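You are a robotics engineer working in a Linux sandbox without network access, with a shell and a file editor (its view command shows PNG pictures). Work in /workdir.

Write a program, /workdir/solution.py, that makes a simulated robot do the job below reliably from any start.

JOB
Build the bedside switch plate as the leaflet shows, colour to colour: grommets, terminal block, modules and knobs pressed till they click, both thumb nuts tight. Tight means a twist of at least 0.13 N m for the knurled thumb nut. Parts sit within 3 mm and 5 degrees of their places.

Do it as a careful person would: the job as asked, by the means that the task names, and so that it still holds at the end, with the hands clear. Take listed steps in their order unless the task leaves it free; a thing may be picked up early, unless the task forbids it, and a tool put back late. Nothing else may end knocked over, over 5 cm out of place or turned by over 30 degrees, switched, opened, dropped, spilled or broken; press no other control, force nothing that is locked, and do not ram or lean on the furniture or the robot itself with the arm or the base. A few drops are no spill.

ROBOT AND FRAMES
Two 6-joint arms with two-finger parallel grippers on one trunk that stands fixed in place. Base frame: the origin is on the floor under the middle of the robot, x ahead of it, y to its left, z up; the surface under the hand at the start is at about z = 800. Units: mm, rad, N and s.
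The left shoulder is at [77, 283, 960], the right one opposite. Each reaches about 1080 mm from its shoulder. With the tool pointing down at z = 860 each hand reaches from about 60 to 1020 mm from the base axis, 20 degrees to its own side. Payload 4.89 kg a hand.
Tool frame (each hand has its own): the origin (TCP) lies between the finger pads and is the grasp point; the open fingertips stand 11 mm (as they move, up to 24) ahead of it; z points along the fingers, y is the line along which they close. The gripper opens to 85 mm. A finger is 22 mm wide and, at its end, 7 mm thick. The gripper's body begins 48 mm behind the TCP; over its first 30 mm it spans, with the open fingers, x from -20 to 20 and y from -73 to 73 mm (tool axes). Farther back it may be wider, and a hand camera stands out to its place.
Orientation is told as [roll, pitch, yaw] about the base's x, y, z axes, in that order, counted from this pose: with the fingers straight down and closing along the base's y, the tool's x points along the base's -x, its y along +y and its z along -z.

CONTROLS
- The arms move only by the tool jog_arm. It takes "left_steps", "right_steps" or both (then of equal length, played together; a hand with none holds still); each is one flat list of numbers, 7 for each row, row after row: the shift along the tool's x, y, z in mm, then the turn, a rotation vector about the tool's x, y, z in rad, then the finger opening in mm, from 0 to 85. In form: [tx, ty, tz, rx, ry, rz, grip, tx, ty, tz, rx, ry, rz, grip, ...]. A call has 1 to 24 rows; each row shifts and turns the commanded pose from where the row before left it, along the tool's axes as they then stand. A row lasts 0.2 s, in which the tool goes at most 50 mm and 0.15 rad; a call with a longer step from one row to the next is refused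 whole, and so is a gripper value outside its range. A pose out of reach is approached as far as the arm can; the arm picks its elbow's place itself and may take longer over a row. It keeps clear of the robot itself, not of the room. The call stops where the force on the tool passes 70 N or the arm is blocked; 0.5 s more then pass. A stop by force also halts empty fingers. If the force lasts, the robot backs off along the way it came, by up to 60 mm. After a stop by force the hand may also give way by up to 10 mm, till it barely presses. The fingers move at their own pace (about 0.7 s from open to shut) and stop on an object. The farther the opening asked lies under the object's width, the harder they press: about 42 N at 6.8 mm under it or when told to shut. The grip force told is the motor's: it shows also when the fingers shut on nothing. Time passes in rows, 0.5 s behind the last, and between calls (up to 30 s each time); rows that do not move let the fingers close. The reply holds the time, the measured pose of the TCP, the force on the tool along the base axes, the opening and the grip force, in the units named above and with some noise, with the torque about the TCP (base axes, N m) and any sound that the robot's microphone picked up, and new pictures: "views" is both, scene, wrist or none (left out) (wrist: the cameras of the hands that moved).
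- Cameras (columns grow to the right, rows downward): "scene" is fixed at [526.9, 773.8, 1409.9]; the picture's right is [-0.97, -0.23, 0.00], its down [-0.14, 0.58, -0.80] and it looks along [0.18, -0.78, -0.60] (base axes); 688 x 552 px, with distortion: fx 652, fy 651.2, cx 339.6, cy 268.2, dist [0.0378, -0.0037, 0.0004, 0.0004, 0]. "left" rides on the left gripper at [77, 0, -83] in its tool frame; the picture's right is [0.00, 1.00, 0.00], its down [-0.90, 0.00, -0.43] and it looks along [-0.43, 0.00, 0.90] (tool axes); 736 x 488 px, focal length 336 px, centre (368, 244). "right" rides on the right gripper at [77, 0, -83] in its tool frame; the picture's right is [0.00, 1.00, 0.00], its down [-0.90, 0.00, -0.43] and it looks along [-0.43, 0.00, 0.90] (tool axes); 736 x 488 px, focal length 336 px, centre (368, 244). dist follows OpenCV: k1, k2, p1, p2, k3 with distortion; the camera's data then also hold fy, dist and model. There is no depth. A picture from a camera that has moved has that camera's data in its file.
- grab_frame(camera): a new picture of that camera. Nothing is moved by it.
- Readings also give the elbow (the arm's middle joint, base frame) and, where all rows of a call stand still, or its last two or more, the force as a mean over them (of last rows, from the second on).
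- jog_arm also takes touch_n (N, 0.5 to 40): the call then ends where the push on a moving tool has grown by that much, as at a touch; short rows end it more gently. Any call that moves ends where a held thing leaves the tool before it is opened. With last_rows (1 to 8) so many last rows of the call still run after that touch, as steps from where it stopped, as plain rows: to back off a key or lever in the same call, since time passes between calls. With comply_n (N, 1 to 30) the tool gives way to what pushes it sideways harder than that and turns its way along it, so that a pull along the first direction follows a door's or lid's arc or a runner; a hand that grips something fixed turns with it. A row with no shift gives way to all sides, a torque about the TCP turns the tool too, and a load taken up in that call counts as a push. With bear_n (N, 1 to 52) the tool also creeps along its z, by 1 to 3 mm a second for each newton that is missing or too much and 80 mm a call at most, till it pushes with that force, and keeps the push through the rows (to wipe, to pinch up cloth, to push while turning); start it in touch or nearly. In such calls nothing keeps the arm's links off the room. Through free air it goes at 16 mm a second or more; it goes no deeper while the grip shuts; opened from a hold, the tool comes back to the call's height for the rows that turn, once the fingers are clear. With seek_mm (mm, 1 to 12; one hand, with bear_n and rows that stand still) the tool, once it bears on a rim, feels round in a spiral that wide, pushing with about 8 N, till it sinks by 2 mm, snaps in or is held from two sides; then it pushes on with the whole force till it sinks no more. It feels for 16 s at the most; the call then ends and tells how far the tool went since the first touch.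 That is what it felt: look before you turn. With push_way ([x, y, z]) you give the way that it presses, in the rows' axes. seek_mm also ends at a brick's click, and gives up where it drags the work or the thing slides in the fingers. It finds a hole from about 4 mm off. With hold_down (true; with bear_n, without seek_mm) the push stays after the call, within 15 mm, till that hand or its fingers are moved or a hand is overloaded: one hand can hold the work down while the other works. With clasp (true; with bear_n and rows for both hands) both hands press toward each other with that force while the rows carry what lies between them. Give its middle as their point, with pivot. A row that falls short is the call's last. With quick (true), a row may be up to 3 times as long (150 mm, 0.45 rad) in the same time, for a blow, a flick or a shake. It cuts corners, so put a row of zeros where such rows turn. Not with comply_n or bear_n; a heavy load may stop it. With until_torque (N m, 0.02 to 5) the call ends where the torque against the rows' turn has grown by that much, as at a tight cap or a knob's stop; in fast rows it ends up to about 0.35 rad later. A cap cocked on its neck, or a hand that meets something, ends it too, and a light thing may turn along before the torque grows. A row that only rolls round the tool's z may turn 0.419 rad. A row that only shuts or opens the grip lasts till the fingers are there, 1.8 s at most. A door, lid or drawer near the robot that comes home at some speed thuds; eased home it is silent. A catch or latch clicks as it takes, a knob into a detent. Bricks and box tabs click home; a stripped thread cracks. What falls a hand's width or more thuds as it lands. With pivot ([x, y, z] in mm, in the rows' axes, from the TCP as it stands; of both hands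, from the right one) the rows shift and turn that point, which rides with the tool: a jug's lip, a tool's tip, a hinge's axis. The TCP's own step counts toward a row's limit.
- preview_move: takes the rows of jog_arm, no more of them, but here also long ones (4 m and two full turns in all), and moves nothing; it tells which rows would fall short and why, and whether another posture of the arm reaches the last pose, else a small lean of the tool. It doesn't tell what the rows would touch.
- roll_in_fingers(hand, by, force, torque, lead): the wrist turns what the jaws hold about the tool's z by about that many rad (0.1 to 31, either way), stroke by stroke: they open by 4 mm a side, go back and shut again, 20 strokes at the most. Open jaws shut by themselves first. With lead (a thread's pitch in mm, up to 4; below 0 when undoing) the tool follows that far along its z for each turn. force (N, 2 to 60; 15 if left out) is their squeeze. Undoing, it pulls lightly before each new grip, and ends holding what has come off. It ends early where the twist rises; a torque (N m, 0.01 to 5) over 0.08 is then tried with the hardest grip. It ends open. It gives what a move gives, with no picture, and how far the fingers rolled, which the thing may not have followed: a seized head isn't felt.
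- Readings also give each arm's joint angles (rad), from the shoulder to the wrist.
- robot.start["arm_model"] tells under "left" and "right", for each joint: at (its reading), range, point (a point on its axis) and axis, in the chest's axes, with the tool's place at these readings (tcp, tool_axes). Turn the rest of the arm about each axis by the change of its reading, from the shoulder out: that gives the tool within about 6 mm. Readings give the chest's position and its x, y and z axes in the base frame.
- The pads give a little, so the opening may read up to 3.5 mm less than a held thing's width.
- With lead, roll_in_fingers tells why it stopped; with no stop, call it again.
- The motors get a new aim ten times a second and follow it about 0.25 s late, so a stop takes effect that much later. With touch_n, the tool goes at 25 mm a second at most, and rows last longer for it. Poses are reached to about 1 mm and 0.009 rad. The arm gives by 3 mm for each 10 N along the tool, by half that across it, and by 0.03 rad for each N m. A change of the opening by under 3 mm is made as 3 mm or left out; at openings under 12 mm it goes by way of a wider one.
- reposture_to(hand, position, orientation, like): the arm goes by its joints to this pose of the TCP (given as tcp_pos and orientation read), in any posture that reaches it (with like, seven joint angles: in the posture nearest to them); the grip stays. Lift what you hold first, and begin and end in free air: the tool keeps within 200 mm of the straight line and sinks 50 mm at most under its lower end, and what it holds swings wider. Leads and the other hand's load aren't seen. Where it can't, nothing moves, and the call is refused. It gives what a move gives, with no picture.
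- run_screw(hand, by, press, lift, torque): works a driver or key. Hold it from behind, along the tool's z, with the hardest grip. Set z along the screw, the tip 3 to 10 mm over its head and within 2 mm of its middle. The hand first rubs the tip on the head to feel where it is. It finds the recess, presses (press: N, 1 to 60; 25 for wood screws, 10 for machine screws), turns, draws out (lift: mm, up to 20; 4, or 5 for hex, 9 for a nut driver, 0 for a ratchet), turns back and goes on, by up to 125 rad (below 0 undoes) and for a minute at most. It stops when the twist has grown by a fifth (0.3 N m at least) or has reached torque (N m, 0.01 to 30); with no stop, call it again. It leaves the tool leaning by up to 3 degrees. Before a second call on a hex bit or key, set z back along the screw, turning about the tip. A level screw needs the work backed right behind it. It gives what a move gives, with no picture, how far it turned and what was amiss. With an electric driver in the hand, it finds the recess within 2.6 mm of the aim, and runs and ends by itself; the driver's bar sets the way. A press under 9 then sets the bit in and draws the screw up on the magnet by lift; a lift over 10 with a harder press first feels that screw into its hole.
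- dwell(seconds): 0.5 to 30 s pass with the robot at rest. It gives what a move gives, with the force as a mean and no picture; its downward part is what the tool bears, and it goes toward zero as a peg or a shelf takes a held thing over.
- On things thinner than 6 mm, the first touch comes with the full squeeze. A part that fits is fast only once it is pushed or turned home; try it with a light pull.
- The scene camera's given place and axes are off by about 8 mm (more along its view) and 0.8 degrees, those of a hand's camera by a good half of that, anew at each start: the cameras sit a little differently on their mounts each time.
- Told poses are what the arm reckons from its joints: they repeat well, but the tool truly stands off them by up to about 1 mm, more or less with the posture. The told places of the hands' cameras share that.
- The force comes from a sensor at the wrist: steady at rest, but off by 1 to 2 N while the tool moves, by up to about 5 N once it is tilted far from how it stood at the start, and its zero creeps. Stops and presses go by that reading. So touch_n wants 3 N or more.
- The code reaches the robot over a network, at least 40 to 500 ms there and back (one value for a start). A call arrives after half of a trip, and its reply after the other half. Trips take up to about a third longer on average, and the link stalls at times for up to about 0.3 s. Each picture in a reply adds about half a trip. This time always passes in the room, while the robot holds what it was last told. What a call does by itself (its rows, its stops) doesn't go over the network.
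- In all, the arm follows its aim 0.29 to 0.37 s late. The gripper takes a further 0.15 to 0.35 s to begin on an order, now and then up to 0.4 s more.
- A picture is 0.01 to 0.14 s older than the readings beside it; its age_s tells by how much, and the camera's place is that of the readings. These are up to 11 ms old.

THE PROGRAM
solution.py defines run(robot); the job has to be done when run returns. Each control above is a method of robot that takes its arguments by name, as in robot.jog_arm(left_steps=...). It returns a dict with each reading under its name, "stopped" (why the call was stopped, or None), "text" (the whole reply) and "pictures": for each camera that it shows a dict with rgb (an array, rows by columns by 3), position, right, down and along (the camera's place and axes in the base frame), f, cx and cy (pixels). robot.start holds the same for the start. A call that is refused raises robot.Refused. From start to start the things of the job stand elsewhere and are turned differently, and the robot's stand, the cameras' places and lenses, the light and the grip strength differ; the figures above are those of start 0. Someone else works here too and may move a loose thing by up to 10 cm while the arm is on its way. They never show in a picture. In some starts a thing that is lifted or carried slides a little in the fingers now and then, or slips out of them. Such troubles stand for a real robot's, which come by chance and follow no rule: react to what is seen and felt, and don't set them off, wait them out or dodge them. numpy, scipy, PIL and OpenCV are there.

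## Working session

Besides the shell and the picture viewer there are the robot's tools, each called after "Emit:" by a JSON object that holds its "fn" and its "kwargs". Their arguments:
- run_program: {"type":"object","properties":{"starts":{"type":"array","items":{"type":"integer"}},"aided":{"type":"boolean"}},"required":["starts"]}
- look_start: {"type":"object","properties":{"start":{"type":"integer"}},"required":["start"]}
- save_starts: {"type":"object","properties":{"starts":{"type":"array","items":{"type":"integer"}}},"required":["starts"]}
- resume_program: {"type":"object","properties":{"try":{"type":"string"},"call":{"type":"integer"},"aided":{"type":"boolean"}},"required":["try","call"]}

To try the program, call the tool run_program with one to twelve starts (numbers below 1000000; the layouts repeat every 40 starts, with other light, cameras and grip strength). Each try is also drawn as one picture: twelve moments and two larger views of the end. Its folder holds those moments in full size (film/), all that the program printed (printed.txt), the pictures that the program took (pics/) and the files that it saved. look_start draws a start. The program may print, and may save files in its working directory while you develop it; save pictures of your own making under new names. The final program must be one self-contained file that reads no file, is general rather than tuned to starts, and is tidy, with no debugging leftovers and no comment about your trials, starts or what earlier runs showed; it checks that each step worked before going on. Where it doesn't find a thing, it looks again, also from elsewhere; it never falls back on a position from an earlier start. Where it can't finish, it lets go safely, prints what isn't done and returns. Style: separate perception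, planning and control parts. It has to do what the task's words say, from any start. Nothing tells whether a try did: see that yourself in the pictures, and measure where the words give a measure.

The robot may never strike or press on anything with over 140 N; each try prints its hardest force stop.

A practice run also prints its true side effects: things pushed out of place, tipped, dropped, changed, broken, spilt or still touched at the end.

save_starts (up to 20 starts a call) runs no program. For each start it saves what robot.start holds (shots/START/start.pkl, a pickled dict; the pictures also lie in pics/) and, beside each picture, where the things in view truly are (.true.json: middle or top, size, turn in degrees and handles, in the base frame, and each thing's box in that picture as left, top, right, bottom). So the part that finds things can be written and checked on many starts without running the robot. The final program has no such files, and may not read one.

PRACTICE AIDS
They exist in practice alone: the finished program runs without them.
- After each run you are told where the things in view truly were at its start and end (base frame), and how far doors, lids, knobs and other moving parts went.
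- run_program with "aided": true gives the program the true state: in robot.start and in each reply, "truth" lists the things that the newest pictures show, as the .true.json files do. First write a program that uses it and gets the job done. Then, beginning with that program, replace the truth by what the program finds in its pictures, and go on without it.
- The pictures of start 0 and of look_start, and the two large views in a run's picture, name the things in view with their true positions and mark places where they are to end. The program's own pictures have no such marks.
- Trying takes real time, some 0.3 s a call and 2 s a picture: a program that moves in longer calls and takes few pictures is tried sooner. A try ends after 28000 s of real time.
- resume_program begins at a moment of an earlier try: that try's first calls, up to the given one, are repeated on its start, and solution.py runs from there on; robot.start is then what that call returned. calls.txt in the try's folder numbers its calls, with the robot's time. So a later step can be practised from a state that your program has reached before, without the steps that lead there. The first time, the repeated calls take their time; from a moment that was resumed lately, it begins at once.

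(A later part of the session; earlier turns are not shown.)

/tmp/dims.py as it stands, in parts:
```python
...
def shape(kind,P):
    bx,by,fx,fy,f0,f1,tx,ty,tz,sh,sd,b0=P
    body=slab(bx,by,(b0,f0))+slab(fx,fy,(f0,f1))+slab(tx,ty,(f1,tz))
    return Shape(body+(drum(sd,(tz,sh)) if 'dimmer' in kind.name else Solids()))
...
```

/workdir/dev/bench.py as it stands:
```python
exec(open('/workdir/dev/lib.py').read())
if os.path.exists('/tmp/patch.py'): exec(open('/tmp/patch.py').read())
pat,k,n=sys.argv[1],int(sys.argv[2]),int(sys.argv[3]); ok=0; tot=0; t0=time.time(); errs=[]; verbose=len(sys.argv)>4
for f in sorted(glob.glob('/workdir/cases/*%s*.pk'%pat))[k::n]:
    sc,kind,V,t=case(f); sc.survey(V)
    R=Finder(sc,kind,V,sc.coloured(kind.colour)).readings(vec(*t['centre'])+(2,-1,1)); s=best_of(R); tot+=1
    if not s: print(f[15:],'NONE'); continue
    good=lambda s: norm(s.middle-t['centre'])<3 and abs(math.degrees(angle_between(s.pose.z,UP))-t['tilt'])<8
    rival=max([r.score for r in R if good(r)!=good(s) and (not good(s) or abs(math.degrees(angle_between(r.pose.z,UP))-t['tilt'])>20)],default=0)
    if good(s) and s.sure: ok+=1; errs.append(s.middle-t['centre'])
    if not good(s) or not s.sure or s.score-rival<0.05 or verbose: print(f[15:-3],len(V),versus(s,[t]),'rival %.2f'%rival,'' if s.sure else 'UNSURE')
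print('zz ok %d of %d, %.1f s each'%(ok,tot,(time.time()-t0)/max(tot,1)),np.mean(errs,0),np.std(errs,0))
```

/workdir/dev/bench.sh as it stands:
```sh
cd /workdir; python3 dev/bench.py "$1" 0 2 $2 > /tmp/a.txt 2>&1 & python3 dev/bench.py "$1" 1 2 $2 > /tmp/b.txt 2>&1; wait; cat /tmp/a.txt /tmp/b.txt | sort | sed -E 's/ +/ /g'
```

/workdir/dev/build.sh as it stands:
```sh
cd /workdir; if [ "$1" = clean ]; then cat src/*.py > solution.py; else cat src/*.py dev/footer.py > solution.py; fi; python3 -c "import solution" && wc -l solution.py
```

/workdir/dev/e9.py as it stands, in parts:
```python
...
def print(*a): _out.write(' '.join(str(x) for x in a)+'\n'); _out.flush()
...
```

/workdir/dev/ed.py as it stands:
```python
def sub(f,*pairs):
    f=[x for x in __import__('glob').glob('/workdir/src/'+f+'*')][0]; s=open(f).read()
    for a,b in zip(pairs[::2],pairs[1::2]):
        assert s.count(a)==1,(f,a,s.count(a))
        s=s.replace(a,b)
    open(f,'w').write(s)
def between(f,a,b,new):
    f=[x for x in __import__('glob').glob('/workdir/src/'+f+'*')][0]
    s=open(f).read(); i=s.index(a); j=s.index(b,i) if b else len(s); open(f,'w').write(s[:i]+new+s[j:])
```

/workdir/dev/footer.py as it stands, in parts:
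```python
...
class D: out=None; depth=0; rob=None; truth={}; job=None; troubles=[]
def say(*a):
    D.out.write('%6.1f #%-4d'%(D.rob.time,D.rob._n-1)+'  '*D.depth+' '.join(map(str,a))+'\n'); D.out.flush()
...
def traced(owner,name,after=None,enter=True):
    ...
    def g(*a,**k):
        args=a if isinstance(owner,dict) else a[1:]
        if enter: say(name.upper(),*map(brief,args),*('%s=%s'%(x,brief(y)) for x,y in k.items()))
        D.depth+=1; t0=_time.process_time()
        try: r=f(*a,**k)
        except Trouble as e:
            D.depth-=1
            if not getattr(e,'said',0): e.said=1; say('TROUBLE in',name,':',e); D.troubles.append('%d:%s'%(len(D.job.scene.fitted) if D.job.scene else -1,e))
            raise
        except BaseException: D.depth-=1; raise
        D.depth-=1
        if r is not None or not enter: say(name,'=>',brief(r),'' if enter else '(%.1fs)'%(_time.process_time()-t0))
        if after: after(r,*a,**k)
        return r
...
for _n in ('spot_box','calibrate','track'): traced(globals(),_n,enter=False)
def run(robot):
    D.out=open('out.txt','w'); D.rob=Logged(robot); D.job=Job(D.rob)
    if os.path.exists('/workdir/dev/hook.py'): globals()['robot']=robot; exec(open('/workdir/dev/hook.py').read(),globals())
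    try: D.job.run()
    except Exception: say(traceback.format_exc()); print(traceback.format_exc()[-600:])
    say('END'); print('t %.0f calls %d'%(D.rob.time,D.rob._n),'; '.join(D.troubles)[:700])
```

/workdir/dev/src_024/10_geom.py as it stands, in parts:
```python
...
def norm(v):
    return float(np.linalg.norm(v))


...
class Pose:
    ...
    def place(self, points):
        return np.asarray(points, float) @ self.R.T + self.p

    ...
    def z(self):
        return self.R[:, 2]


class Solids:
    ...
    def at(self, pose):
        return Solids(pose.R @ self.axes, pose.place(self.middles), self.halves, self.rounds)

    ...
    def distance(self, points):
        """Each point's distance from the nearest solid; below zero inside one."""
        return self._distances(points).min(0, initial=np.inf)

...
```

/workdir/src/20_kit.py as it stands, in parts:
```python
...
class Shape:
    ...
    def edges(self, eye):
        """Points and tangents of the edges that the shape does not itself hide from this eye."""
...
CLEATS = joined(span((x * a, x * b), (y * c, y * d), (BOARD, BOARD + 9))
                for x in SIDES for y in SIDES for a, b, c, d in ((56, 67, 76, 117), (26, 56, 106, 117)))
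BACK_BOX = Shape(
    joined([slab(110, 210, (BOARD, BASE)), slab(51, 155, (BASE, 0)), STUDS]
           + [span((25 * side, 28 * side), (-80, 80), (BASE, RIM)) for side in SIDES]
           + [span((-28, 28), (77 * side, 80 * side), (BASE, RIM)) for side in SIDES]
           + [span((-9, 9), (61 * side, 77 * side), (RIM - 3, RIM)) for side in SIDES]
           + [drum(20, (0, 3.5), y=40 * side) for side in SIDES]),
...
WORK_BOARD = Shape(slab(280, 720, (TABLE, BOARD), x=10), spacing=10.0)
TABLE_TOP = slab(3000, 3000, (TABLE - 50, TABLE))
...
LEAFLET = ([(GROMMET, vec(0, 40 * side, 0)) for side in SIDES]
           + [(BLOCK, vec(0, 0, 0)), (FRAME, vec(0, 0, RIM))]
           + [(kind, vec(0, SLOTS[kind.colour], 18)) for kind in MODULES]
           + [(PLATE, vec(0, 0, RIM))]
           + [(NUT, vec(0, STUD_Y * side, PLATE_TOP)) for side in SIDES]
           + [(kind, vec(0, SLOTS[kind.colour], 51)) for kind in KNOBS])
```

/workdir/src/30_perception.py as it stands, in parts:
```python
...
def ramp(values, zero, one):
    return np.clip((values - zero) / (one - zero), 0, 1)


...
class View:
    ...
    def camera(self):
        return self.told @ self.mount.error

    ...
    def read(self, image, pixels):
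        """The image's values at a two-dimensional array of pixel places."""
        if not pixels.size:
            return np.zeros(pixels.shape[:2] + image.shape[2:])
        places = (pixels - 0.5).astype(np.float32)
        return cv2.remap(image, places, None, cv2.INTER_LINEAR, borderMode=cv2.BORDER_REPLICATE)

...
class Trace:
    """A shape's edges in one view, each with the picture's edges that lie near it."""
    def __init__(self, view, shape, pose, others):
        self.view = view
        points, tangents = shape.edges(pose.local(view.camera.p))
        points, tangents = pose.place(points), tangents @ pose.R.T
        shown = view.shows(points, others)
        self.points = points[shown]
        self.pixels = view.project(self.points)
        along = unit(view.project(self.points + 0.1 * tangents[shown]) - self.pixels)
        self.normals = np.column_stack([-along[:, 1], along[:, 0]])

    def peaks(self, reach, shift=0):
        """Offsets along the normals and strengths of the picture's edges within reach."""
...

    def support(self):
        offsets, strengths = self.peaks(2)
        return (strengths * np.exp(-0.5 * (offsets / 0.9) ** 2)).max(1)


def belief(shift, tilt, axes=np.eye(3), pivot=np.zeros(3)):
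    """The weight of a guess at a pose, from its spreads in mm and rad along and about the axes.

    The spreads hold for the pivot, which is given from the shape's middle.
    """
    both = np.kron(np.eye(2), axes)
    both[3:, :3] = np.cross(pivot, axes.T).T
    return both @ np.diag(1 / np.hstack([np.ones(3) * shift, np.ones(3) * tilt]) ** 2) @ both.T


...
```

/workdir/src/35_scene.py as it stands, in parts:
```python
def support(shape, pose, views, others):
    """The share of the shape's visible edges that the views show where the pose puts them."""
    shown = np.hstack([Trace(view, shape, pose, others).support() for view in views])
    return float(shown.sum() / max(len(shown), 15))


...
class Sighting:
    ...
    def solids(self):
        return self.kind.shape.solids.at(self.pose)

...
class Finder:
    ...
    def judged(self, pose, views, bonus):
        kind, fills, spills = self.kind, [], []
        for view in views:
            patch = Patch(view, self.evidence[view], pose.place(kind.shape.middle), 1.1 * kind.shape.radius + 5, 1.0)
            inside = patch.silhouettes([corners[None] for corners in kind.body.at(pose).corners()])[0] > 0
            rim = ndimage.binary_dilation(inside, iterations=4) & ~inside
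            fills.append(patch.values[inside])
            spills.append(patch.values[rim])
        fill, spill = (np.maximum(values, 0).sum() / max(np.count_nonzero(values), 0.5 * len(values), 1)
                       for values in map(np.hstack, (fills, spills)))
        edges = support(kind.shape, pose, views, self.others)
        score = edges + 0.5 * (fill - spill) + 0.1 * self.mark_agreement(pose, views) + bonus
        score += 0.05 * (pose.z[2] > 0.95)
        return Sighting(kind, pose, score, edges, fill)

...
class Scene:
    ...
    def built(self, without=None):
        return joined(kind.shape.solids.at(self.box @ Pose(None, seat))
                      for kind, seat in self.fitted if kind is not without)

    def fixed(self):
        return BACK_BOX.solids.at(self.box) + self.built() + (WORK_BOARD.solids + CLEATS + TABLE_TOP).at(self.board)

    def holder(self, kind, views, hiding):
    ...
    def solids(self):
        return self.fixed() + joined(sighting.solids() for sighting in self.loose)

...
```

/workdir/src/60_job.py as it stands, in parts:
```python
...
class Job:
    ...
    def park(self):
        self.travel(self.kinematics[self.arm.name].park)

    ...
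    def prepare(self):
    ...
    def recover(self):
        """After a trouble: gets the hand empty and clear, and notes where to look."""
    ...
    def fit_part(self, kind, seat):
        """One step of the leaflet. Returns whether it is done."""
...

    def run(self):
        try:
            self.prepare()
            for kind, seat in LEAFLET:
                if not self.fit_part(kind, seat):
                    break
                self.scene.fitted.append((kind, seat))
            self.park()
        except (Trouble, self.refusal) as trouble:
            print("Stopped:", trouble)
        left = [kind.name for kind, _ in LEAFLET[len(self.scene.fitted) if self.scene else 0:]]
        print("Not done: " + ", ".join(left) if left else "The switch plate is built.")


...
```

```bash
cd /workdir; export OMP_NUM_THREADS=1; python3 - <<'EOF'
exec(open('/workdir/dev/ed.py').read())
sub('30','''    def support(self):
        offsets, strengths = self.peaks(2)
        return (strengths * np.exp(-0.5 * (offsets / 0.9) ** 2)).max(1)
''','''    def support(self):
        """For each point, how well the picture bears it out, and its weight: less where edges coincide."""
        offsets, strengths = self.peaks(2)
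        apart = (self.pixels[:, None] - self.pixels) @ (1, 1j)
        normals = (self.normals @ (1, 1j))[:, None]
        local = apart * normals.conj()
        crowd = (np.abs(local.real) < 1.5) * ramp(np.abs(local.imag), 1, 0) if False else None
        return (strengths * np.exp(-0.5 * (offsets / 0.9) ** 2)).max(1)
''')
EOF
python3 - <<'EOF'
exec(open('/workdir/dev/ed.py').read())
between('30','''    def support(self):
        """For each point''','''def belief(''','''    def support(self):
        offsets, strengths = self.peaks(2)
        return (strengths * np.exp(-0.5 * (offsets / 0.9) ** 2)).max(1)

    def distinct(self):
        """One point for each small square of the picture, so that edges which coincide count once."""
        return np.unique(np.floor(self.pixels / self.gap) @ (1, 1000), return_index=True)[1]


''')
sub('30','''        self.view = view
        points, tangents = shape.edges(pose.local(view.camera.p))
''','''        self.view, self.gap = view, 0.8 * shape.spacing * view.focal / norm(pose.p - view.camera.p)
        points, tangents = shape.edges(pose.local(view.camera.p))
''')
sub('35','''    shown = np.hstack([Trace(view, shape, pose, others).support() for view in views])
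''','''    traces = [Trace(view, shape, pose, others) for view in views]
    shown = np.hstack([trace.support()[trace.distinct()] for trace in traces])
''')
EOF
sed -n 150,180p src/30_perception.py; bash dev/bench.sh ""; python3 dev/perch.py
```

```text
        fraction = np.where(is_peak, (after - before) / (4 * here - 2 * before - 2 * after + 1e-6), 0)
        return steps[1:-1] + fraction + (self.normals * shift).sum(1)[:, None], strength[:, 1:-1] * is_peak

    def best_shift(self, reach):
        """The shift in the picture, within reach, that lays the most edges on edges."""
        steps = np.arange(-reach, reach + 0.1, 1.0)
        shifts = np.stack(np.meshgrid(steps, steps), -1).reshape(-1, 2)
        strength = self.view.edge_power(self.pixels[:, None] + shifts, self.normals)[1]
        return shifts[strength.sum(0).argmax()]

    def sensitivity(self, about):
        """Pixels along each normal for a shift and a turn of the shape, and of the camera."""
        camera = self.view.camera
        local = camera.local(self.points)
        inward = -(self.normals * local[:, :2]).sum(1) / local[:, 2]
        seen = np.column_stack([self.normals, inward]) * self.view.focal / local[:, 2:]
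        world = seen @ camera.R.T
        return np.hstack([world, np.cross(self.points - about, world), -seen, -np.cross(local, seen)])

    def support(self):
        offsets, strengths = self.peaks(2)
        return (strengths * np.exp(-0.5 * (offsets / 0.9) ** 2)).max(1)

    def distinct(self):
        """One point for each small square of the picture, so that edges which coincide count once."""
        return np.unique(np.floor(self.pixels / self.gap) @ (1, 1000), return_index=True)[1]


def belief(shift, tilt, axes=np.eye(3), pivot=np.zeros(3)):
    """The weight of a guess at a pose, from its spreads in mm and rad along and about the axes.

020_s1_0238_rockerswitch 2 rocker switch sc 0.48 e 0.36 f 0.48 tilt 177 ( 0) d [ 3.5 -1.7 3.5] BAD rival 0.00 UNSURE
020_s6_0386_charger 2 charger sc 0.48 e 0.23 f 0.75 tilt 47 ( 90) d [13.3 -0.9 -3.3] BAD rival 0.00 UNSURE
020_s8_0384_charger 2 charger sc 0.43 e 0.18 f 0.66 tilt 4 ( 90) d [ 6.9 0.7 -4.1] BAD rival 0.00 UNSURE
zz ok 103 of 105, 0.9 s each [-0.09 -0.03 0.07] [0.71 0.79 0.81]
zz ok 105 of 106, 0.9 s each [-0.08 -0.11 0.03] [0.71 0.7 0.8 ]
0 024_start43 188 3 15.5s grid frame     sc 1.05 e 0.70 f 0.81 tilt  38 ( 37) d [ 1.4 -1.1  2.1]  | plan 1.2s ('right', True, 54, np.float64(46.0), np.float64(62.0), array([ 0. , 21.4, 24.3]))
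1 023_start62 157 2 12.0s grid frame     sc 1.31 e 0.82 f 0.81 tilt   0 (  0) d [0.7 0.6 0.9]  | plan 0.1s ('left', True, 0, np.float64(46.0), np.float64(62.0), array([ 0. , 28. , 21.7]))
2 024_start47 577 3 8.6s faceplate      sc 1.15 e 0.72 f 0.85 tilt  50 ( 50) d [ 0.2 -2.4 -0.1]  | plan 7.0s None
3 024_start52 608 2 5.9s faceplate      sc 1.15 e 0.74 f 0.84 tilt  48 ( 48) d [-0.1  0.3  0.4]  | plan 6.4s None
4 024_start52 612 3 8.5s faceplate      sc 1.11 e 0.71 f 0.81 tilt  48 ( 48) d [-0.2  0.4  0.8]  | plan 6.3s None
5 024_start45 665 3 10.2s faceplate      sc 1.17 e 0.80 f 0.78 tilt  19 ( 20) d [-0.6 -0.1  0.4]  | plan 0.1s ('left', True, 20, np.float64(56.0), np.float64(72.0), array([ 0. ,  0.7, 26.7]))
6 024_start45 672 2 5.2s faceplate      sc 1.10 e 0.74 f 0.91 tilt  54 ( 20) d [ -91.4 -118.3  -68.4] BAD | plan 3.3s None
7 028_start42 78 3 13.9s grid frame     sc 1.16 e 0.76 f 0.72 tilt  21 ( 21) d [-0.6 -0.8  0.3]  | plan 0.1s ('left', True, 18, np.float64(46.0), np.float64(62.0), array([ 0. , 26. , 22.1]))
8 028_start43 78 3 17.0s grid frame     sc 1.18 e 0.79 f 0.81 tilt  27 ( 26) d [ 1.4 -0.8  1.8]  | plan 1.4s ('left', True, 38, np.float64(46.0), np.float64(62.0), array([ 0. , 31.9, 23.3]))
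9 028_start62 80 3 14.6s grid frame     sc 1.19 e 0.79 f 0.78 tilt  26 ( 26) d [0.9 0.1 0. ]  | plan 1.3s ('left', True, 8, np.float64(46.0), np.float64(53.0), array([ 0. , 46.1, 23.9]))
10 028_start45 77 3 17.5s grid frame     sc 1.21 e 0.81 f 0.78 tilt  25 ( 25) d [-0.2 -0.3  0.2]  | plan 0.1s ('left', True, 23, np.float64(46.0), np.float64(62.0), array([ 0. , -1.8, 22.1]))
11 028_start47 80 3 17.4s grid frame     sc 1.25 e 0.77 f 0.77 tilt   0 (  0) d [-0.4 -0.1 -0.3]  | plan 0.1s ('left', True, 8, np.float64(46.0), np.float64(62.0), array([ 0. ,  3.5, 22.9]))
12 028_start52 88 3 17.1s grid frame     sc 1.19 e 0.77 f 0.84 tilt   0 (  0) d [-0.7  0.1  0.1]  | plan 0.2s ('left', True, 0, np.float64(46.0), np.float64(62.0), array([ 0. ,  0. , 24.7]))
```

```bash
cd /workdir; export OMP_NUM_THREADS=1; python3 - <<'EOF'
exec(open('/workdir/dev/ed.py').read())
sub('35','''        score += 0.05 * (pose.z[2] > 0.95)
''','''        buried = np.mean(self.scene.fixture().distance(pose.place(kind.corners)) < -4)
        score += 0.05 * (pose.z[2] > 0.95) - 2 * buried
''')
sub('35','''    def fixed(self):
        return BACK_BOX.solids.at(self.box) + self.built() + (WORK_BOARD.solids + CLEATS + TABLE_TOP).at(self.board)
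''','''    def fixture(self):
        return BACK_BOX.solids.at(self.box) + (WORK_BOARD.solids + CLEATS + TABLE_TOP).at(self.board)

    def fixed(self):
        return self.fixture() + self.built()
''')
EOF
bash dev/bench.sh ""; python3 dev/perch.py 5 6
```

```text
020_s1_0238_rockerswitch 2 rocker switch sc 0.48 e 0.36 f 0.48 tilt 177 ( 0) d [ 3.5 -1.7 3.5] BAD rival 0.00 UNSURE
020_s6_0386_charger 2 charger sc 0.48 e 0.23 f 0.75 tilt 47 ( 90) d [13.3 -0.9 -3.3] BAD rival 0.00 UNSURE
020_s8_0384_charger 2 charger sc 0.39 e 0.20 f 0.70 tilt 89 ( 90) d [ 3.4 -0.7 -7.9] BAD rival 0.00 UNSURE
zz ok 103 of 105, 0.9 s each [-0.08 -0.03 0.06] [0.71 0.79 0.82]
zz ok 105 of 106, 0.9 s each [-0.08 -0.11 0.03] [0.71 0.7 0.8 ]
5 024_start45 665 3 9.8s faceplate      sc 1.17 e 0.80 f 0.78 tilt  19 ( 20) d [-0.6 -0.1  0.4]  | plan 0.1s ('left', True, 20, np.float64(56.0), np.float64(72.0), array([ 0. ,  0.7, 26.7]))
6 024_start45 672 2 4.9s faceplate      sc 0.71 e 0.42 f 0.67 tilt  29 ( 20) d [-0.4 -0.8  0.3] BAD | plan 1.0s ('left', True, 28, np.float64(56.0), np.float64(72.0), array([ 0. , 49.8, 27.3]))
```

```bash
cd /workdir; export OMP_NUM_THREADS=1; python3 - <<'EOF'
exec(open('/workdir/dev/ed.py').read())
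between('60','''    def run(self):
        try:
            self.prepare()''','''def run(robot):''','''    def withdraw(self):
        """Leaves the hand empty and clear of the work."""
        try:
            if self.arm.held_width:
                self.recover()
            self.park()
        except (Trouble, self.refusal) as trouble:
            print("The hand is not back in its park:", trouble)

    def run(self):
        done = 0
        try:
            self.prepare()
            while done < len(LEAFLET) and self.fit_part(*LEAFLET[done]):
                done += 1
                self.scene.fitted = LEAFLET[:done]
        except Exception as error:
            print("Stopped:", error)
        self.withdraw()
        left = [kind.name for kind, _ in LEAFLET[done:]]
        print("Not done: " + ", ".join(left) if left else "The switch plate is built.")


''')
s=open('/workdir/dev/footer.py').read()
s=s.replace("""        except BaseException: D.depth-=1; raise""","""        except BaseException as e:
            D.depth-=1
            if not getattr(e,'said',0): e.said=1; say('ERROR',traceback.format_exc()); D.troubles.append('ERROR '+repr(e))
            raise""")
open('/workdir/dev/footer.py','w').write(s)
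EOF
bash dev/build.sh; ls dev/hook.py
```

```text
2091 solution.py
ls: cannot access 'dev/hook.py': No such file or directory
```

Emit:
{"fn": "run_program", "kwargs": {"starts": [82,83,87,90,92,93,96,97,98,99], "aided": true}}

```text
start 82: the program ran to its end; ended at 1269 s after 576 calls; force stops 0; side effects: none; picture: runs/029_start82/film.png
truly, at the start (base frame, mm): grey grid frame middle [680.0, 265.0, 816.0], turned -90.0 degrees; brass faceplate middle [775.0, 265.0, 824.0], turned -90.0 degrees; rubber cable grommet middle [610.0, 195.0, 820.0], turned -90.0 degrees; rubber cable grommet middle [610.0, 245.0, 820.0], turned -90.0 degrees; earth terminal block middle [628.0, 307.0, 819.0], turned -113.0 degrees; rocker switch module middle [702.0, -330.0, 820.0], turned -101.0 degrees; red dimmer module middle [837.0, -91.0, 824.0], turned 178.0 degrees; blue dimmer module middle [584.0, -85.0, 824.0], turned 140.0 degrees; charger module middle [732.0, -114.0, 824.0], turned -13.0 degrees; knurled thumb nut middle [794.0, -302.0, 819.0], turned 150.0 degrees; red dimmer knob middle [678.0, -228.0, 820.0], turned -84.0 degrees; knurled thumb nut middle [594.0, -298.0, 819.0], turned -59.0 degrees; blue dimmer knob middle [637.0, -173.0, 820.0], turned 29.0 degrees; glue gun switch middle [700.0, -570.0, 949.0], turned to -8.0 degrees (shut -8.0, open 8.0); arbor press ram middle [925.0, -280.0, 990.0], slid to -0.0 (shut 0.0, open 40.0); glue gun middle [686.0, -546.0, 873.0], turned -150.0 degrees
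truly, at the end (base frame, mm): brass faceplate middle [700.0, 39.0, 870.0], turned -90.0 degrees; rocker switch module middle [701.0, 81.0, 867.0], turned 90.0 degrees; red dimmer module middle [701.0, 53.0, 873.0], turned 90.0 degrees; blue dimmer module middle [700.0, 25.0, 873.0], turned 90.0 degrees; charger module middle [700.0, -3.0, 867.0], turned 90.0 degrees; knurled thumb nut middle [700.0, -28.0, 889.0], turned 52.0 degrees; red dimmer knob middle [701.0, 53.0, 892.0], turned 13.0 degrees; knurled thumb nut middle [700.0, 108.0, 889.0], turned -164.0 degrees; blue dimmer knob middle [700.0, 25.0, 892.0], turned 105.0 degrees; glue gun switch middle [700.0, -570.0, 949.0], turned to -8.0 degrees (shut -8.0, open 8.0); glue gun trigger middle [691.0, -555.0, 885.0], slid to -0.0 (shut 0.0, open 12.0); socket tester middle [650.0, -743.0, 940.0], turned 180.0 degrees; glue gun middle [686.0, -546.0, 873.0], turned -150.0 degrees; drill driver chuck middle [787.0, 460.0, 1007.0], turned to -0.0 degrees (shut 0.0, open 360.0)
truly, parts that move: glue gun switch turns from -8 (shut) to 8 (open) degrees: -8 at the start, -8 to -8 on the way, -8 at the end; arbor press ram slides from 0 (shut) to 40 (open) mm: -0 at the start, -0 to -0 on the way, -0 at the end; arbor press lever turns from 0 (shut) to 100 (open) degrees: -0 at the start, -0 to -0 on the way, -0 at the end; drill driver chuck turns from 0 (shut) to 360 (open) degrees: -0 at the start, -0 to -0 on the way, -0 at the end; drill driver battery release button slides from 0 (shut) to 4 (open) mm: -0 at the start, -0 to -0 on the way, -0 at the end; fluted dowel slides from 0 (shut) to 25 (open) mm: 0 at the start, 0 to 0 on the way, 0 at the end; laser level switch turns from -8 (shut) to 8 (open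) degrees: -8 at the start, -8 to -8 on the way, -8 at the end; glue gun trigger slides from 0 (shut) to 12 (open) mm: -0 at the start, -0 to -0 on the way, -0 at the end
The switch plate is built.
t 1268 calls 577

start 83: the program ran to its end; ended at 1456 s after 550 calls; force stops 0; side effects: none; picture: runs/029_start83/film.png
truly, at the start (base frame, mm): grey grid frame middle [730.0, 215.0, 816.0], turned -90.0 degrees; brass faceplate middle [828.0, 240.0, 824.0], turned 92.0 degrees; rubber cable grommet middle [656.0, 197.0, 820.0], turned -103.0 degrees; rubber cable grommet middle [668.0, 80.0, 820.0], turned -29.0 degrees; earth terminal block middle [660.0, 255.0, 819.0], turned -90.0 degrees; rocker switch module middle [872.0, -266.0, 824.0], turned -80.0 degrees; red dimmer module middle [849.0, 57.0, 824.0], turned -118.0 degrees; blue dimmer module middle [832.0, -320.0, 824.0], turned -100.0 degrees; charger module middle [852.0, -171.0, 824.0], turned 57.0 degrees; knurled thumb nut middle [754.0, -260.0, 819.0], turned 83.0 degrees; red dimmer knob middle [680.0, -235.0, 820.0], turned -110.0 degrees; knurled thumb nut middle [647.0, -312.0, 819.0], turned -107.0 degrees; blue dimmer knob middle [585.0, -245.0, 808.0], turned -23.0 degrees; drill driver chuck middle [837.0, 410.0, 1007.0], turned to -0.0 degrees (shut 0.0, open 360.0); drill driver trigger middle [932.0, 410.0, 959.0], slid to -0.0 (shut 0.0, open 8.0); drill driver direction switch middle [962.0, 406.0, 974.0], slid to 0.0 (shut 0.0, open 8.0)
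truly, at the end (base frame, mm): brass faceplate middle [750.0, -9.0, 870.0], turned 90.0 degrees; rocker switch module middle [750.0, 33.0, 867.0], turned -90.0 degrees; red dimmer module middle [750.0, 5.0, 873.0], turned -90.0 degrees; blue dimmer module middle [751.0, -23.0, 873.0], turned -89.0 degrees; charger module middle [751.0, -51.0, 867.0], turned 91.0 degrees; knurled thumb nut middle [750.0, 59.0, 889.0], turned 149.0 degrees; red dimmer knob middle [750.0, 5.0, 892.0], turned -19.0 degrees; knurled thumb nut middle [750.0, -77.0, 889.0], turned 153.0 degrees; blue dimmer knob middle [751.0, -23.0, 892.0], turned 50.0 degrees
truly, parts that move: drill driver chuck turns from 0 (shut) to 360 (open) degrees: -0 at the start, -0 to -0 on the way, -0 at the end; drill driver trigger slides from 0 (shut) to 8 (open) mm: -0 at the start, -0 to -0 on the way, -0 at the end; drill driver direction switch slides from 0 (shut) to 8 (open) mm: 0 at the start, 0 to 0 on the way, 0 at the end; glue gun switch turns from -8 (shut) to 8 (open) degrees: -8 at the start, -8 to -8 on the way, -8 at the end; drill driver battery release button slides from 0 (shut) to 4 (open) mm: -0 at the start, -0 to -0 on the way, -0 at the end; arbor press ram slides from 0 (shut) to 40 (open) mm: -0 at the start, -0 to -0 on the way, -0 at the end; fluted dowel slides from 0 (shut) to 25 (open) mm: 0 at the start, 0 to 0 on the way, 0 at the end
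The switch plate is built.
t 1456 calls 551

start 87: the program ran to its end; ended at 1315 s after 614 calls; force stops 0; side effects: none; picture: runs/029_start87/film.png
truly, at the start (base frame, mm): grey grid frame middle [787.0, 186.0, 816.0], turned 99.0 degrees; brass faceplate middle [875.0, 215.0, 824.0], turned -90.0 degrees; rubber cable grommet middle [723.0, -77.0, 820.0], turned 95.0 degrees; rubber cable grommet middle [701.0, 135.0, 820.0], turned 177.0 degrees; earth terminal block middle [710.0, 255.0, 819.0], turned -90.0 degrees; rocker switch module middle [824.0, -367.0, 824.0], turned -164.0 degrees; red dimmer module middle [922.0, -147.0, 824.0], turned 42.0 degrees; blue dimmer module middle [936.0, -281.0, 824.0], turned 157.0 degrees; charger module middle [901.0, -9.0, 824.0], turned 94.0 degrees; knurled thumb nut middle [903.0, -230.0, 819.0], turned 93.0 degrees; red dimmer knob middle [718.0, -339.0, 820.0], turned 21.0 degrees; knurled thumb nut middle [745.0, -217.0, 819.0], turned 154.0 degrees; blue dimmer knob middle [671.0, -203.0, 820.0], turned -30.0 degrees; glue gun switch middle [800.0, -620.0, 949.0], turned to -8.0 degrees (shut -8.0, open 8.0); drill driver chuck middle [887.0, 410.0, 1007.0], turned to -0.0 degrees (shut 0.0, open 360.0); glue gun trigger middle [791.0, -605.0, 885.0], slid to -0.0 (shut 0.0, open 12.0)
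truly, at the end (base frame, mm): brass faceplate middle [801.0, -10.0, 870.0], turned -90.0 degrees; rocker switch module middle [801.0, 31.0, 867.0], turned -90.0 degrees; red dimmer module middle [801.0, 3.0, 873.0], turned 90.0 degrees; blue dimmer module middle [801.0, -25.0, 873.0], turned 90.0 degrees; charger module middle [801.0, -53.0, 867.0], turned 91.0 degrees; knurled thumb nut middle [800.0, -78.0, 889.0], turned 159.0 degrees; red dimmer knob middle [801.0, 3.0, 892.0], turned -60.0 degrees; knurled thumb nut middle [800.0, 58.0, 889.0], turned -140.0 degrees; blue dimmer knob middle [801.0, -25.0, 892.0], turned 46.0 degrees
truly, parts that move: glue gun switch turns from -8 (shut) to 8 (open) degrees: -8 at the start, -8 to -8 on the way, -8 at the end; drill driver chuck turns from 0 (shut) to 360 (open) degrees: -0 at the start, -0 to -0 on the way, -0 at the end; glue gun trigger slides from 0 (shut) to 12 (open) mm: -0 at the start, -0 to -0 on the way, -0 at the end; laser level switch turns from -8 (shut) to 8 (open) degrees: -8 at the start, -8 to -8 on the way, -8 at the end; drill driver battery release button slides from 0 (shut) to 4 (open) mm: -0 at the start, -0 to -0 on the way, -0 at the end; arbor press ram slides from 0 (shut) to 40 (open) mm: -0 at the start, -0 to -0 on the way, -0 at the end; fluted dowel slides from 0 (shut) to 25 (open) mm: 0 at the start, 0 to 0 on the way, 0 at the end
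The switch plate is built.
t 1315 calls 615 3:the part slipped from the fingers

start 90: the program ran to its end; ended at 1195 s after 593 calls; force stops 0; side effects: none; picture: runs/029_start90/film.png
truly, at the start (base frame, mm): grey grid frame middle [780.0, 365.0, 816.0], turned -90.0 degrees; brass faceplate middle [875.0, 365.0, 824.0], turned -90.0 degrees; rubber cable grommet middle [729.0, 275.0, 820.0], turned -100.0 degrees; rubber cable grommet middle [717.0, 101.0, 820.0], turned 56.0 degrees; earth terminal block middle [710.0, 405.0, 819.0], turned -90.0 degrees; rocker switch module middle [904.0, -88.0, 824.0], turned -172.0 degrees; red dimmer module middle [893.0, 73.0, 824.0], turned -108.0 degrees; blue dimmer module middle [816.0, -204.0, 824.0], turned -140.0 degrees; charger module middle [904.0, 2.0, 824.0], turned -62.0 degrees; knurled thumb nut middle [709.0, 59.0, 819.0], turned -74.0 degrees; red dimmer knob middle [787.0, -128.0, 820.0], turned -130.0 degrees; knurled thumb nut middle [729.0, -178.0, 819.0], turned -62.0 degrees; blue dimmer knob middle [712.0, -61.0, 820.0], turned 76.0 degrees; drill driver chuck middle [887.0, 560.0, 1007.0], turned to -0.0 degrees (shut 0.0, open 360.0)
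truly, at the end (base frame, mm): grey grid frame middle [801.0, 141.0, 862.0], turned -90.0 degrees; brass faceplate middle [875.0, 365.0, 824.0], turned -90.0 degrees; rubber cable grommet middle [801.0, 101.0, 841.0], turned -78.0 degrees; earth terminal block middle [801.0, 141.0, 841.0], turned -90.0 degrees; rocker switch module middle [801.0, 183.0, 867.0], turned -90.0 degrees; red dimmer module middle [801.0, 155.0, 873.0], turned -90.0 degrees; blue dimmer module middle [801.0, -41.0, 824.0], turned -90.0 degrees; charger module middle [904.0, 2.0, 824.0], turned -62.0 degrees; knurled thumb nut middle [709.0, 59.0, 819.0], turned -74.0 degrees; red dimmer knob middle [787.0, -128.0, 820.0], turned -130.0 degrees; knurled thumb nut middle [729.0, -178.0, 819.0], turned -62.0 degrees; blue dimmer knob middle [712.0, -61.0, 820.0], turned 76.0 degrees; socket tester middle [750.0, -643.0, 940.0], turned -180.0 degrees
truly, parts that move: drill driver chuck turns from 0 (shut) to 360 (open) degrees: -0 at the start, -0 to -0 on the way, -0 at the end; drill driver trigger slides from 0 (shut) to 8 (open) mm: -0 at the start, -0 to -0 on the way, -0 at the end; arbor press ram slides from 0 (shut) to 40 (open) mm: -0 at the start, -0 to -0 on the way, -0 at the end; fluted dowel slides from 0 (shut) to 25 (open) mm: 0 at the start, 0 to 0 on the way, 0 at the end; glue gun trigger slides from 0 (shut) to 12 (open) mm: -0 at the start, -0 to -0 on the way, -0 at the end; drill driver battery release button slides from 0 (shut) to 4 (open) mm: -0 at the start, -0 to -0 on the way, -0 at the end
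Not done: blue dimmer, charger, faceplate, thumb nut, thumb nut, red knob, blue knob
t 1194 calls 594 1:the part slipped from the fingers; 6:a finger came down on something; 6:a finger came down on something; 6:a finger came down on something; 6:a finger came down on something; 6:a finger came down on something; 6:a finger came down on something; 6:a finger came down on something; 6:a finger came down on something; 6:a finger came down on something; 6:a finger came down on something; 6:a finger came down on something; 6:a finger came down on something; 6:a finger came down on something; 6:a finger came down on something; 6:a finger came down on something

start 92: the program ran to its end; ended at 1281 s after 557 calls; force stops 0; side effects: none; picture: runs/029_start92/film.png
truly, at the start (base frame, mm): grey grid frame middle [780.0, 315.0, 816.0], turned -90.0 degrees; brass faceplate middle [875.0, 315.0, 824.0], turned -90.0 degrees; rubber cable grommet middle [714.0, 178.0, 820.0], turned 129.0 degrees; rubber cable grommet middle [702.0, 81.0, 820.0], turned 178.0 degrees; earth terminal block middle [710.0, 355.0, 819.0], turned -90.0 degrees; rocker switch module middle [880.0, -263.0, 824.0], turned -9.0 degrees; red dimmer module middle [899.0, 37.0, 824.0], turned 15.0 degrees; blue dimmer module middle [831.0, -158.0, 824.0], turned 32.0 degrees; charger module middle [829.0, -67.0, 824.0], turned -109.0 degrees; knurled thumb nut middle [748.0, -72.0, 819.0], turned 119.0 degrees; red dimmer knob middle [656.0, -184.0, 808.0], turned -67.0 degrees; knurled thumb nut middle [688.0, -230.0, 819.0], turned 44.0 degrees; blue dimmer knob middle [714.0, -139.0, 820.0], turned 68.0 degrees; mounted steel back box middle [800.0, 90.0, 851.0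], turned -90.0 degrees; switch kit board middle [810.0, 90.0, 810.0], turned -90.0 degrees
truly, at the end (base frame, mm): brass faceplate middle [799.0, 91.0, 870.0], turned -90.0 degrees; rocker switch module middle [799.0, 133.0, 867.0], turned 90.0 degrees; red dimmer module middle [799.0, 105.0, 873.0], turned 90.0 degrees; blue dimmer module middle [799.0, 77.0, 873.0], turned 90.0 degrees; charger module middle [799.0, 49.0, 867.0], turned -90.0 degrees; knurled thumb nut middle [799.0, 158.0, 889.0], turned 30.0 degrees; red dimmer knob middle [799.0, 105.0, 892.0], turned -148.0 degrees; knurled thumb nut middle [800.0, 22.0, 889.0], turned -17.0 degrees; blue dimmer knob middle [799.0, 77.0, 892.0], turned 7.0 degrees
truly, parts that move: drill driver chuck turns from 0 (shut) to 360 (open) degrees: -0 at the start, -0 to -0 on the way, -0 at the end; drill driver trigger slides from 0 (shut) to 8 (open) mm: -0 at the start, -0 to -0 on the way, -0 at the end; drill driver battery release button slides from 0 (shut) to 4 (open) mm: -0 at the start, -0 to -0 on the way, -0 at the end; arbor press ram slides from 0 (shut) to 40 (open) mm: -0 at the start, -0 to -0 on the way, -0 at the end; fluted dowel slides from 0 (shut) to 25 (open) mm: 0 at the start, 0 to 0 on the way, 0 at the end; glue gun trigger slides from 0 (shut) to 12 (open) mm: -0 at the start, -0 to -0 on the way, -0 at the end
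The switch plate is built.
t 1281 calls 558

start 93: the program ran to its end; ended at 1459 s after 646 calls; force stops 0; side effects: none; picture: runs/029_start93/film.png
truly, at the start (base frame, mm): grey grid frame middle [830.0, 265.0, 816.0], turned -90.0 degrees; brass faceplate middle [925.0, 265.0, 824.0], turned -90.0 degrees; rubber cable grommet middle [760.0, 111.0, 820.0], turned -172.0 degrees; rubber cable grommet middle [761.0, 263.0, 820.0], turned -52.0 degrees; earth terminal block middle [760.0, 305.0, 819.0], turned -90.0 degrees; rocker switch module middle [908.0, -316.0, 824.0], turned 157.0 degrees; red dimmer module middle [944.0, -90.0, 824.0], turned 176.0 degrees; blue dimmer module middle [973.0, -305.0, 824.0], turned 34.0 degrees; charger module middle [952.0, 11.0, 824.0], turned 133.0 degrees; knurled thumb nut middle [757.0, -70.0, 819.0], turned 82.0 degrees; red dimmer knob middle [784.0, -291.0, 820.0], turned 28.0 degrees; knurled thumb nut middle [834.0, -263.0, 819.0], turned 15.0 degrees; blue dimmer knob middle [772.0, -247.0, 820.0], turned -135.0 degrees
truly, at the end (base frame, mm): brass faceplate middle [849.0, 39.0, 870.0], turned 90.0 degrees; rocker switch module middle [850.0, 81.0, 867.0], turned 89.0 degrees; red dimmer module middle [850.0, 53.0, 873.0], turned 90.0 degrees; blue dimmer module middle [850.0, 25.0, 873.0], turned 90.0 degrees; charger module middle [850.0, -3.0, 867.0], turned -90.0 degrees; knurled thumb nut middle [849.0, 107.0, 889.0], turned -5.0 degrees; red dimmer knob middle [850.0, 53.0, 892.0], turned -47.0 degrees; knurled thumb nut middle [849.0, -29.0, 889.0], turned -86.0 degrees; blue dimmer knob middle [850.0, 25.0, 892.0], turned -46.0 degrees
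truly, parts that move: drill driver chuck turns from 0 (shut) to 360 (open) degrees: -0 at the start, -0 to -0 on the way, -0 at the end; drill driver battery release button slides from 0 (shut) to 4 (open) mm: -0 at the start, -0 to -0 on the way, -0 at the end; arbor press ram slides from 0 (shut) to 40 (open) mm: -0 at the start, -0 to -0 on the way, -0 at the end; fluted dowel slides from 0 (shut) to 25 (open) mm: 0 at the start, 0 to 0 on the way, 0 at the end; glue gun switch turns from -8 (shut) to 8 (open) degrees: -8 at the start, -8 to -8 on the way, -8 at the end; glue gun trigger slides from 0 (shut) to 12 (open) mm: -0 at the start, -0 to -0 on the way, -0 at the end; laser level switch turns from -8 (shut) to 8 (open) degrees: -8 at the start, -8 to -8 on the way, -8 at the end
The switch plate is built.
t 1459 calls 647

start 96: the program ran to its end; ended at 1352 s after 611 calls; force stops 0; side effects: none; picture: runs/029_start96/film.png
truly, at the start (base frame, mm): grey grid frame middle [680.0, 215.0, 816.0], turned -90.0 degrees; brass faceplate middle [775.0, 215.0, 824.0], turned -90.0 degrees; rubber cable grommet middle [618.0, -49.0, 820.0], turned -65.0 degrees; rubber cable grommet middle [620.0, 104.0, 820.0], turned -165.0 degrees; earth terminal block middle [599.0, 196.0, 819.0], turned -119.0 degrees; rocker switch module middle [596.0, -153.0, 824.0], turned 42.0 degrees; red dimmer module middle [797.0, -188.0, 824.0], turned 125.0 degrees; blue dimmer module middle [770.0, -295.0, 834.0], turned -90.0 degrees; charger module middle [788.0, -93.0, 824.0], turned -38.0 degrees; knurled thumb nut middle [761.0, -336.0, 819.0], turned -128.0 degrees; red dimmer knob middle [575.0, -237.0, 820.0], turned 38.0 degrees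; knurled thumb nut middle [647.0, -360.0, 819.0], turned 147.0 degrees; blue dimmer knob middle [555.0, -299.0, 811.0], turned -88.0 degrees; arbor press ram middle [925.0, -330.0, 990.0], slid to -0.0 (shut 0.0, open 40.0); glue gun switch middle [700.0, -620.0, 949.0], turned to -8.0 degrees (shut -8.0, open 8.0); mounted steel back box middle [700.0, -10.0, 851.0], turned -90.0 degrees
truly, at the end (base frame, mm): brass faceplate middle [701.0, -9.0, 870.0], turned -90.0 degrees; rocker switch module middle [702.0, 33.0, 867.0], turned 90.0 degrees; red dimmer module middle [702.0, 5.0, 873.0], turned 90.0 degrees; blue dimmer module middle [702.0, -23.0, 873.0], turned -90.0 degrees; charger module middle [701.0, -51.0, 867.0], turned -90.0 degrees; knurled thumb nut middle [701.0, 58.0, 889.0], turned 137.0 degrees; red dimmer knob middle [702.0, 5.0, 892.0], turned 106.0 degrees; knurled thumb nut middle [701.0, -78.0, 889.0], turned 49.0 degrees; blue dimmer knob middle [702.0, -23.0, 892.0], turned -12.0 degrees; glue gun switch middle [700.0, -620.0, 949.0], turned to -8.0 degrees (shut -8.0, open 8.0); glue gun trigger middle [691.0, -605.0, 885.0], slid to -0.0 (shut 0.0, open 12.0); drill driver chuck middle [787.0, 410.0, 1007.0], turned to -0.0 degrees (shut 0.0, open 360.0); glue gun middle [686.0, -596.0, 873.0], turned -150.0 degrees; socket tester middle [650.0, -793.0, 940.0], turned 180.0 degrees
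truly, parts that move: arbor press ram slides from 0 (shut) to 40 (open) mm: -0 at the start, -0 to -0 on the way, -0 at the end; glue gun switch turns from -8 (shut) to 8 (open) degrees: -8 at the start, -8 to -8 on the way, -8 at the end; drill driver chuck turns from 0 (shut) to 360 (open) degrees: -0 at the start, -0 to -0 on the way, -0 at the end; glue gun trigger slides from 0 (shut) to 12 (open) mm: -0 at the start, -0 to -0 on the way, -0 at the end; drill driver trigger slides from 0 (shut) to 8 (open) mm: -0 at the start, -0 to -0 on the way, -0 at the end; drill driver direction switch slides from 0 (shut) to 8 (open) mm: 0 at the start, 0 to 0 on the way, 0 at the end; fluted dowel slides from 0 (shut) to 25 (open) mm: 0 at the start, 0 to 0 on the way, 0 at the end; drill driver battery release button slides from 0 (shut) to 4 (open) mm: -0 at the start, -0 to -0 on the way, -0 at the end
The switch plate is built.
t 1352 calls 612 1:the part is no longer where it was

start 97: the program ran to its end; ended at 1258 s after 524 calls; force stops 0; side effects: none; picture: runs/029_start97/film.png
truly, at the start (base frame, mm): grey grid frame middle [680.0, 265.0, 816.0], turned -90.0 degrees; brass faceplate middle [775.0, 265.0, 824.0], turned -90.0 degrees; rubber cable grommet middle [620.0, 114.0, 820.0], turned -12.0 degrees; rubber cable grommet middle [610.0, 245.0, 820.0], turned -90.0 degrees; earth terminal block middle [635.0, 296.0, 819.0], turned 86.0 degrees; rocker switch module middle [612.0, -66.0, 824.0], turned -2.0 degrees; red dimmer module middle [690.0, -125.0, 834.0], turned -90.0 degrees; blue dimmer module middle [814.0, -341.0, 813.0], turned -81.0 degrees; charger module middle [770.0, -103.0, 824.0], turned -21.0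 degrees; knurled thumb nut middle [750.0, -292.0, 819.0], turned 160.0 degrees; red dimmer knob middle [668.0, -340.0, 808.0], turned -6.0 degrees; knurled thumb nut middle [648.0, -181.0, 819.0], turned -150.0 degrees; blue dimmer knob middle [645.0, -278.0, 820.0], turned 20.0 degrees; mounted steel back box middle [700.0, 40.0, 851.0], turned -90.0 degrees; switch kit board middle [710.0, 40.0, 810.0], turned -90.0 degrees; arbor press ram middle [925.0, -280.0, 990.0], slid to -0.0 (shut 0.0, open 40.0)
truly, at the end (base frame, mm): brass faceplate middle [698.0, 42.0, 870.0], turned -90.0 degrees; rocker switch module middle [699.0, 83.0, 867.0], turned -90.0 degrees; red dimmer module middle [699.0, 55.0, 873.0], turned -91.0 degrees; blue dimmer module middle [699.0, 27.0, 873.0], turned 90.0 degrees; charger module middle [699.0, -1.0, 867.0], turned -90.0 degrees; knurled thumb nut middle [699.0, -27.0, 889.0], turned 57.0 degrees; knurled thumb nut middle [699.0, 109.0, 889.0], turned 116.0 degrees; blue dimmer knob middle [699.0, 27.0, 892.0], turned -74.0 degrees; glue gun switch middle [700.0, -570.0, 949.0], turned to -8.0 degrees (shut -8.0, open 8.0); glue gun trigger middle [691.0, -555.0, 885.0], slid to -0.0 (shut 0.0, open 12.0); socket tester middle [650.0, -743.0, 940.0], turned 180.0 degrees; glue gun middle [686.0, -546.0, 873.0], turned -150.0 degrees
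truly, parts that move: arbor press ram slides from 0 (shut) to 40 (open) mm: -0 at the start, -0 to -0 on the way, -0 at the end; glue gun switch turns from -8 (shut) to 8 (open) degrees: -8 at the start, -8 to -8 on the way, -8 at the end; glue gun trigger slides from 0 (shut) to 12 (open) mm: -0 at the start, -0 to -0 on the way, -0 at the end; drill driver battery release button slides from 0 (shut) to 4 (open) mm: -0 at the start, -0 to -0 on the way, -0 at the end; drill driver chuck turns from 0 (shut) to 360 (open) degrees: -0 at the start, -0 to -0 on the way, -0 at the end; fluted dowel slides from 0 (shut) to 25 (open) mm: 0 at the start, 0 to 0 on the way, 0 at the end
The switch plate is built.
t 1258 calls 525

start 98: the program ran to its end; ended at 1505 s after 614 calls; force stops 0; side effects: none; picture: runs/029_start98/film.png
truly, at the start (base frame, mm): grey grid frame middle [830.0, 215.0, 816.0], turned -90.0 degrees; brass faceplate middle [925.0, 215.0, 824.0], turned -90.0 degrees; rubber cable grommet middle [776.0, 195.0, 820.0], turned 38.0 degrees; rubber cable grommet middle [760.0, 110.0, 820.0], turned 6.0 degrees; earth terminal block middle [760.0, 255.0, 819.0], turned -90.0 degrees; rocker switch module middle [731.0, -122.0, 824.0], turned 19.0 degrees; red dimmer module middle [952.0, -25.0, 824.0], turned -12.0 degrees; blue dimmer module middle [925.0, -345.0, 824.0], turned 157.0 degrees; charger module middle [899.0, -188.0, 824.0], turned -148.0 degrees; knurled thumb nut middle [877.0, -284.0, 819.0], turned -168.0 degrees; red dimmer knob middle [770.0, -264.0, 820.0], turned -43.0 degrees; knurled thumb nut middle [721.0, -263.0, 819.0], turned 59.0 degrees; blue dimmer knob middle [815.0, -333.0,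 820.0], turned 103.0 degrees; glue gun switch middle [850.0, -620.0, 949.0], turned to -8.0 degrees (shut -8.0, open 8.0); drill driver chuck middle [937.0, 410.0, 1007.0], turned to -0.0 degrees (shut 0.0, open 360.0); glue gun trigger middle [841.0, -605.0, 885.0], slid to -0.0 (shut 0.0, open 12.0)
truly, at the end (base frame, mm): brass faceplate middle [850.0, -8.0, 870.0], turned 90.0 degrees; rocker switch module middle [850.0, 34.0, 867.0], turned 90.0 degrees; red dimmer module middle [850.0, 6.0, 873.0], turned -90.0 degrees; blue dimmer module middle [850.0, -22.0, 873.0], turned 89.0 degrees; charger module middle [850.0, -50.0, 867.0], turned -91.0 degrees; knurled thumb nut middle [851.0, 59.0, 889.0], turned 139.0 degrees; red dimmer knob middle [850.0, 6.0, 892.0], turned -136.0 degrees; knurled thumb nut middle [850.0, -77.0, 889.0], turned -42.0 degrees; blue dimmer knob middle [850.0, -22.0, 892.0], turned 16.0 degrees
truly, parts that move: glue gun switch turns from -8 (shut) to 8 (open) degrees: -8 at the start, -8 to -8 on the way, -8 at the end; drill driver chuck turns from 0 (shut) to 360 (open) degrees: -0 at the start, -0 to -0 on the way, -0 at the end; glue gun trigger slides from 0 (shut) to 12 (open) mm: -0 at the start, -0 to -0 on the way, -0 at the end; drill driver trigger slides from 0 (shut) to 8 (open) mm: -0 at the start, -0 to -0 on the way, -0 at the end; drill driver battery release button slides from 0 (shut) to 4 (open) mm: -0 at the start, -0 to -0 on the way, -0 at the end; arbor press ram slides from 0 (shut) to 40 (open) mm: -0 at the start, -0 to -0 on the way, -0 at the end; fluted dowel slides from 0 (shut) to 25 (open) mm: 0 at the start, 0 to 0 on the way, 0 at the end
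The switch plate is built.
t 1505 calls 615

start 99: the program ran to its end; ended at 1548 s after 623 calls; force stops 0; side effects: none; picture: runs/029_start99/film.png
truly, at the start (base frame, mm): grey grid frame middle [677.0, 335.0, 816.0], turned -96.0 degrees; brass faceplate middle [817.0, 387.0, 824.0], turned -92.0 degrees; rubber cable grommet middle [610.0, 295.0, 820.0], turned -90.0 degrees; rubber cable grommet middle [617.0, 235.0, 820.0], turned 98.0 degrees; earth terminal block middle [610.0, 405.0, 819.0], turned -90.0 degrees; rocker switch module middle [802.0, -188.0, 824.0], turned 13.0 degrees; red dimmer module middle [816.0, 116.0, 824.0], turned -52.0 degrees; blue dimmer module middle [719.0, -201.0, 824.0], turned -77.0 degrees; charger module middle [807.0, 186.0, 824.0], turned 138.0 degrees; knurled thumb nut middle [742.0, -162.0, 819.0], turned 20.0 degrees; red dimmer knob middle [613.0, -209.0, 820.0], turned -104.0 degrees; knurled thumb nut middle [586.0, -87.0, 819.0], turned 24.0 degrees; blue dimmer knob middle [541.0, -141.0, 808.0], turned -74.0 degrees; mounted steel back box middle [700.0, 140.0, 851.0], turned -90.0 degrees; switch kit board middle [710.0, 140.0, 810.0], turned -90.0 degrees; arbor press ram middle [925.0, -180.0, 990.0], slid to -0.0 (shut 0.0, open 40.0)
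truly, at the end (base frame, mm): brass faceplate middle [699.0, 139.0, 870.0], turned -90.0 degrees; rocker switch module middle [699.0, 181.0, 867.0], turned 90.0 degrees; red dimmer module middle [699.0, 153.0, 873.0], turned -90.0 degrees; blue dimmer module middle [699.0, 125.0, 873.0], turned -89.0 degrees; charger module middle [699.0, 97.0, 867.0], turned 90.0 degrees; knurled thumb nut middle [700.0, 72.0, 889.0], turned -58.0 degrees; red dimmer knob middle [699.0, 153.0, 892.0], turned -142.0 degrees; knurled thumb nut middle [700.0, 208.0, 889.0], turned -54.0 degrees; blue dimmer knob middle [699.0, 125.0, 892.0], turned -135.0 degrees; socket tester middle [650.0, -643.0, 940.0], turned 180.0 degrees; glue gun switch middle [700.0, -470.0, 949.0], turned to -8.0 degrees (shut -8.0, open 8.0); glue gun trigger middle [691.0, -455.0, 885.0], slid to -0.0 (shut 0.0, open 12.0); glue gun middle [686.0, -446.0, 873.0], turned -150.0 degrees; glue stick middle [746.0, -549.0, 925.0], turned -150.0 degrees; drill driver chuck middle [787.0, 560.0, 1007.0], turned to -0.0 degrees (shut 0.0, open 360.0)
truly, parts that move: arbor press ram slides from 0 (shut) to 40 (open) mm: -0 at the start, -0 to -0 on the way, -0 at the end; glue gun switch turns from -8 (shut) to 8 (open) degrees: -8 at the start, -8 to -8 on the way, -8 at the end; glue gun trigger slides from 0 (shut) to 12 (open) mm: -0 at the start, -0 to -0 on the way, -0 at the end; drill driver chuck turns from 0 (shut) to 360 (open) degrees: -0 at the start, -0 to -0 on the way, -0 at the end; drill driver battery release button slides from 0 (shut) to 4 (open) mm: -0 at the start, -0 to -0 on the way, -0 at the end; fluted dowel slides from 0 (shut) to 25 (open) mm: 0 at the start, 0 to 0 on the way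, 0 at the end; laser level switch turns from -8 (shut) to 8 (open) degrees: -8 at the start, -8 to -8 on the way, -8 at the end
The switch plate is built.
t 1548 calls 624 3:the part slipped from the fingers; 8:the part slipped from the fingers; 8:the part has twisted in the fingers; 8:the part slipped from the fingers
```

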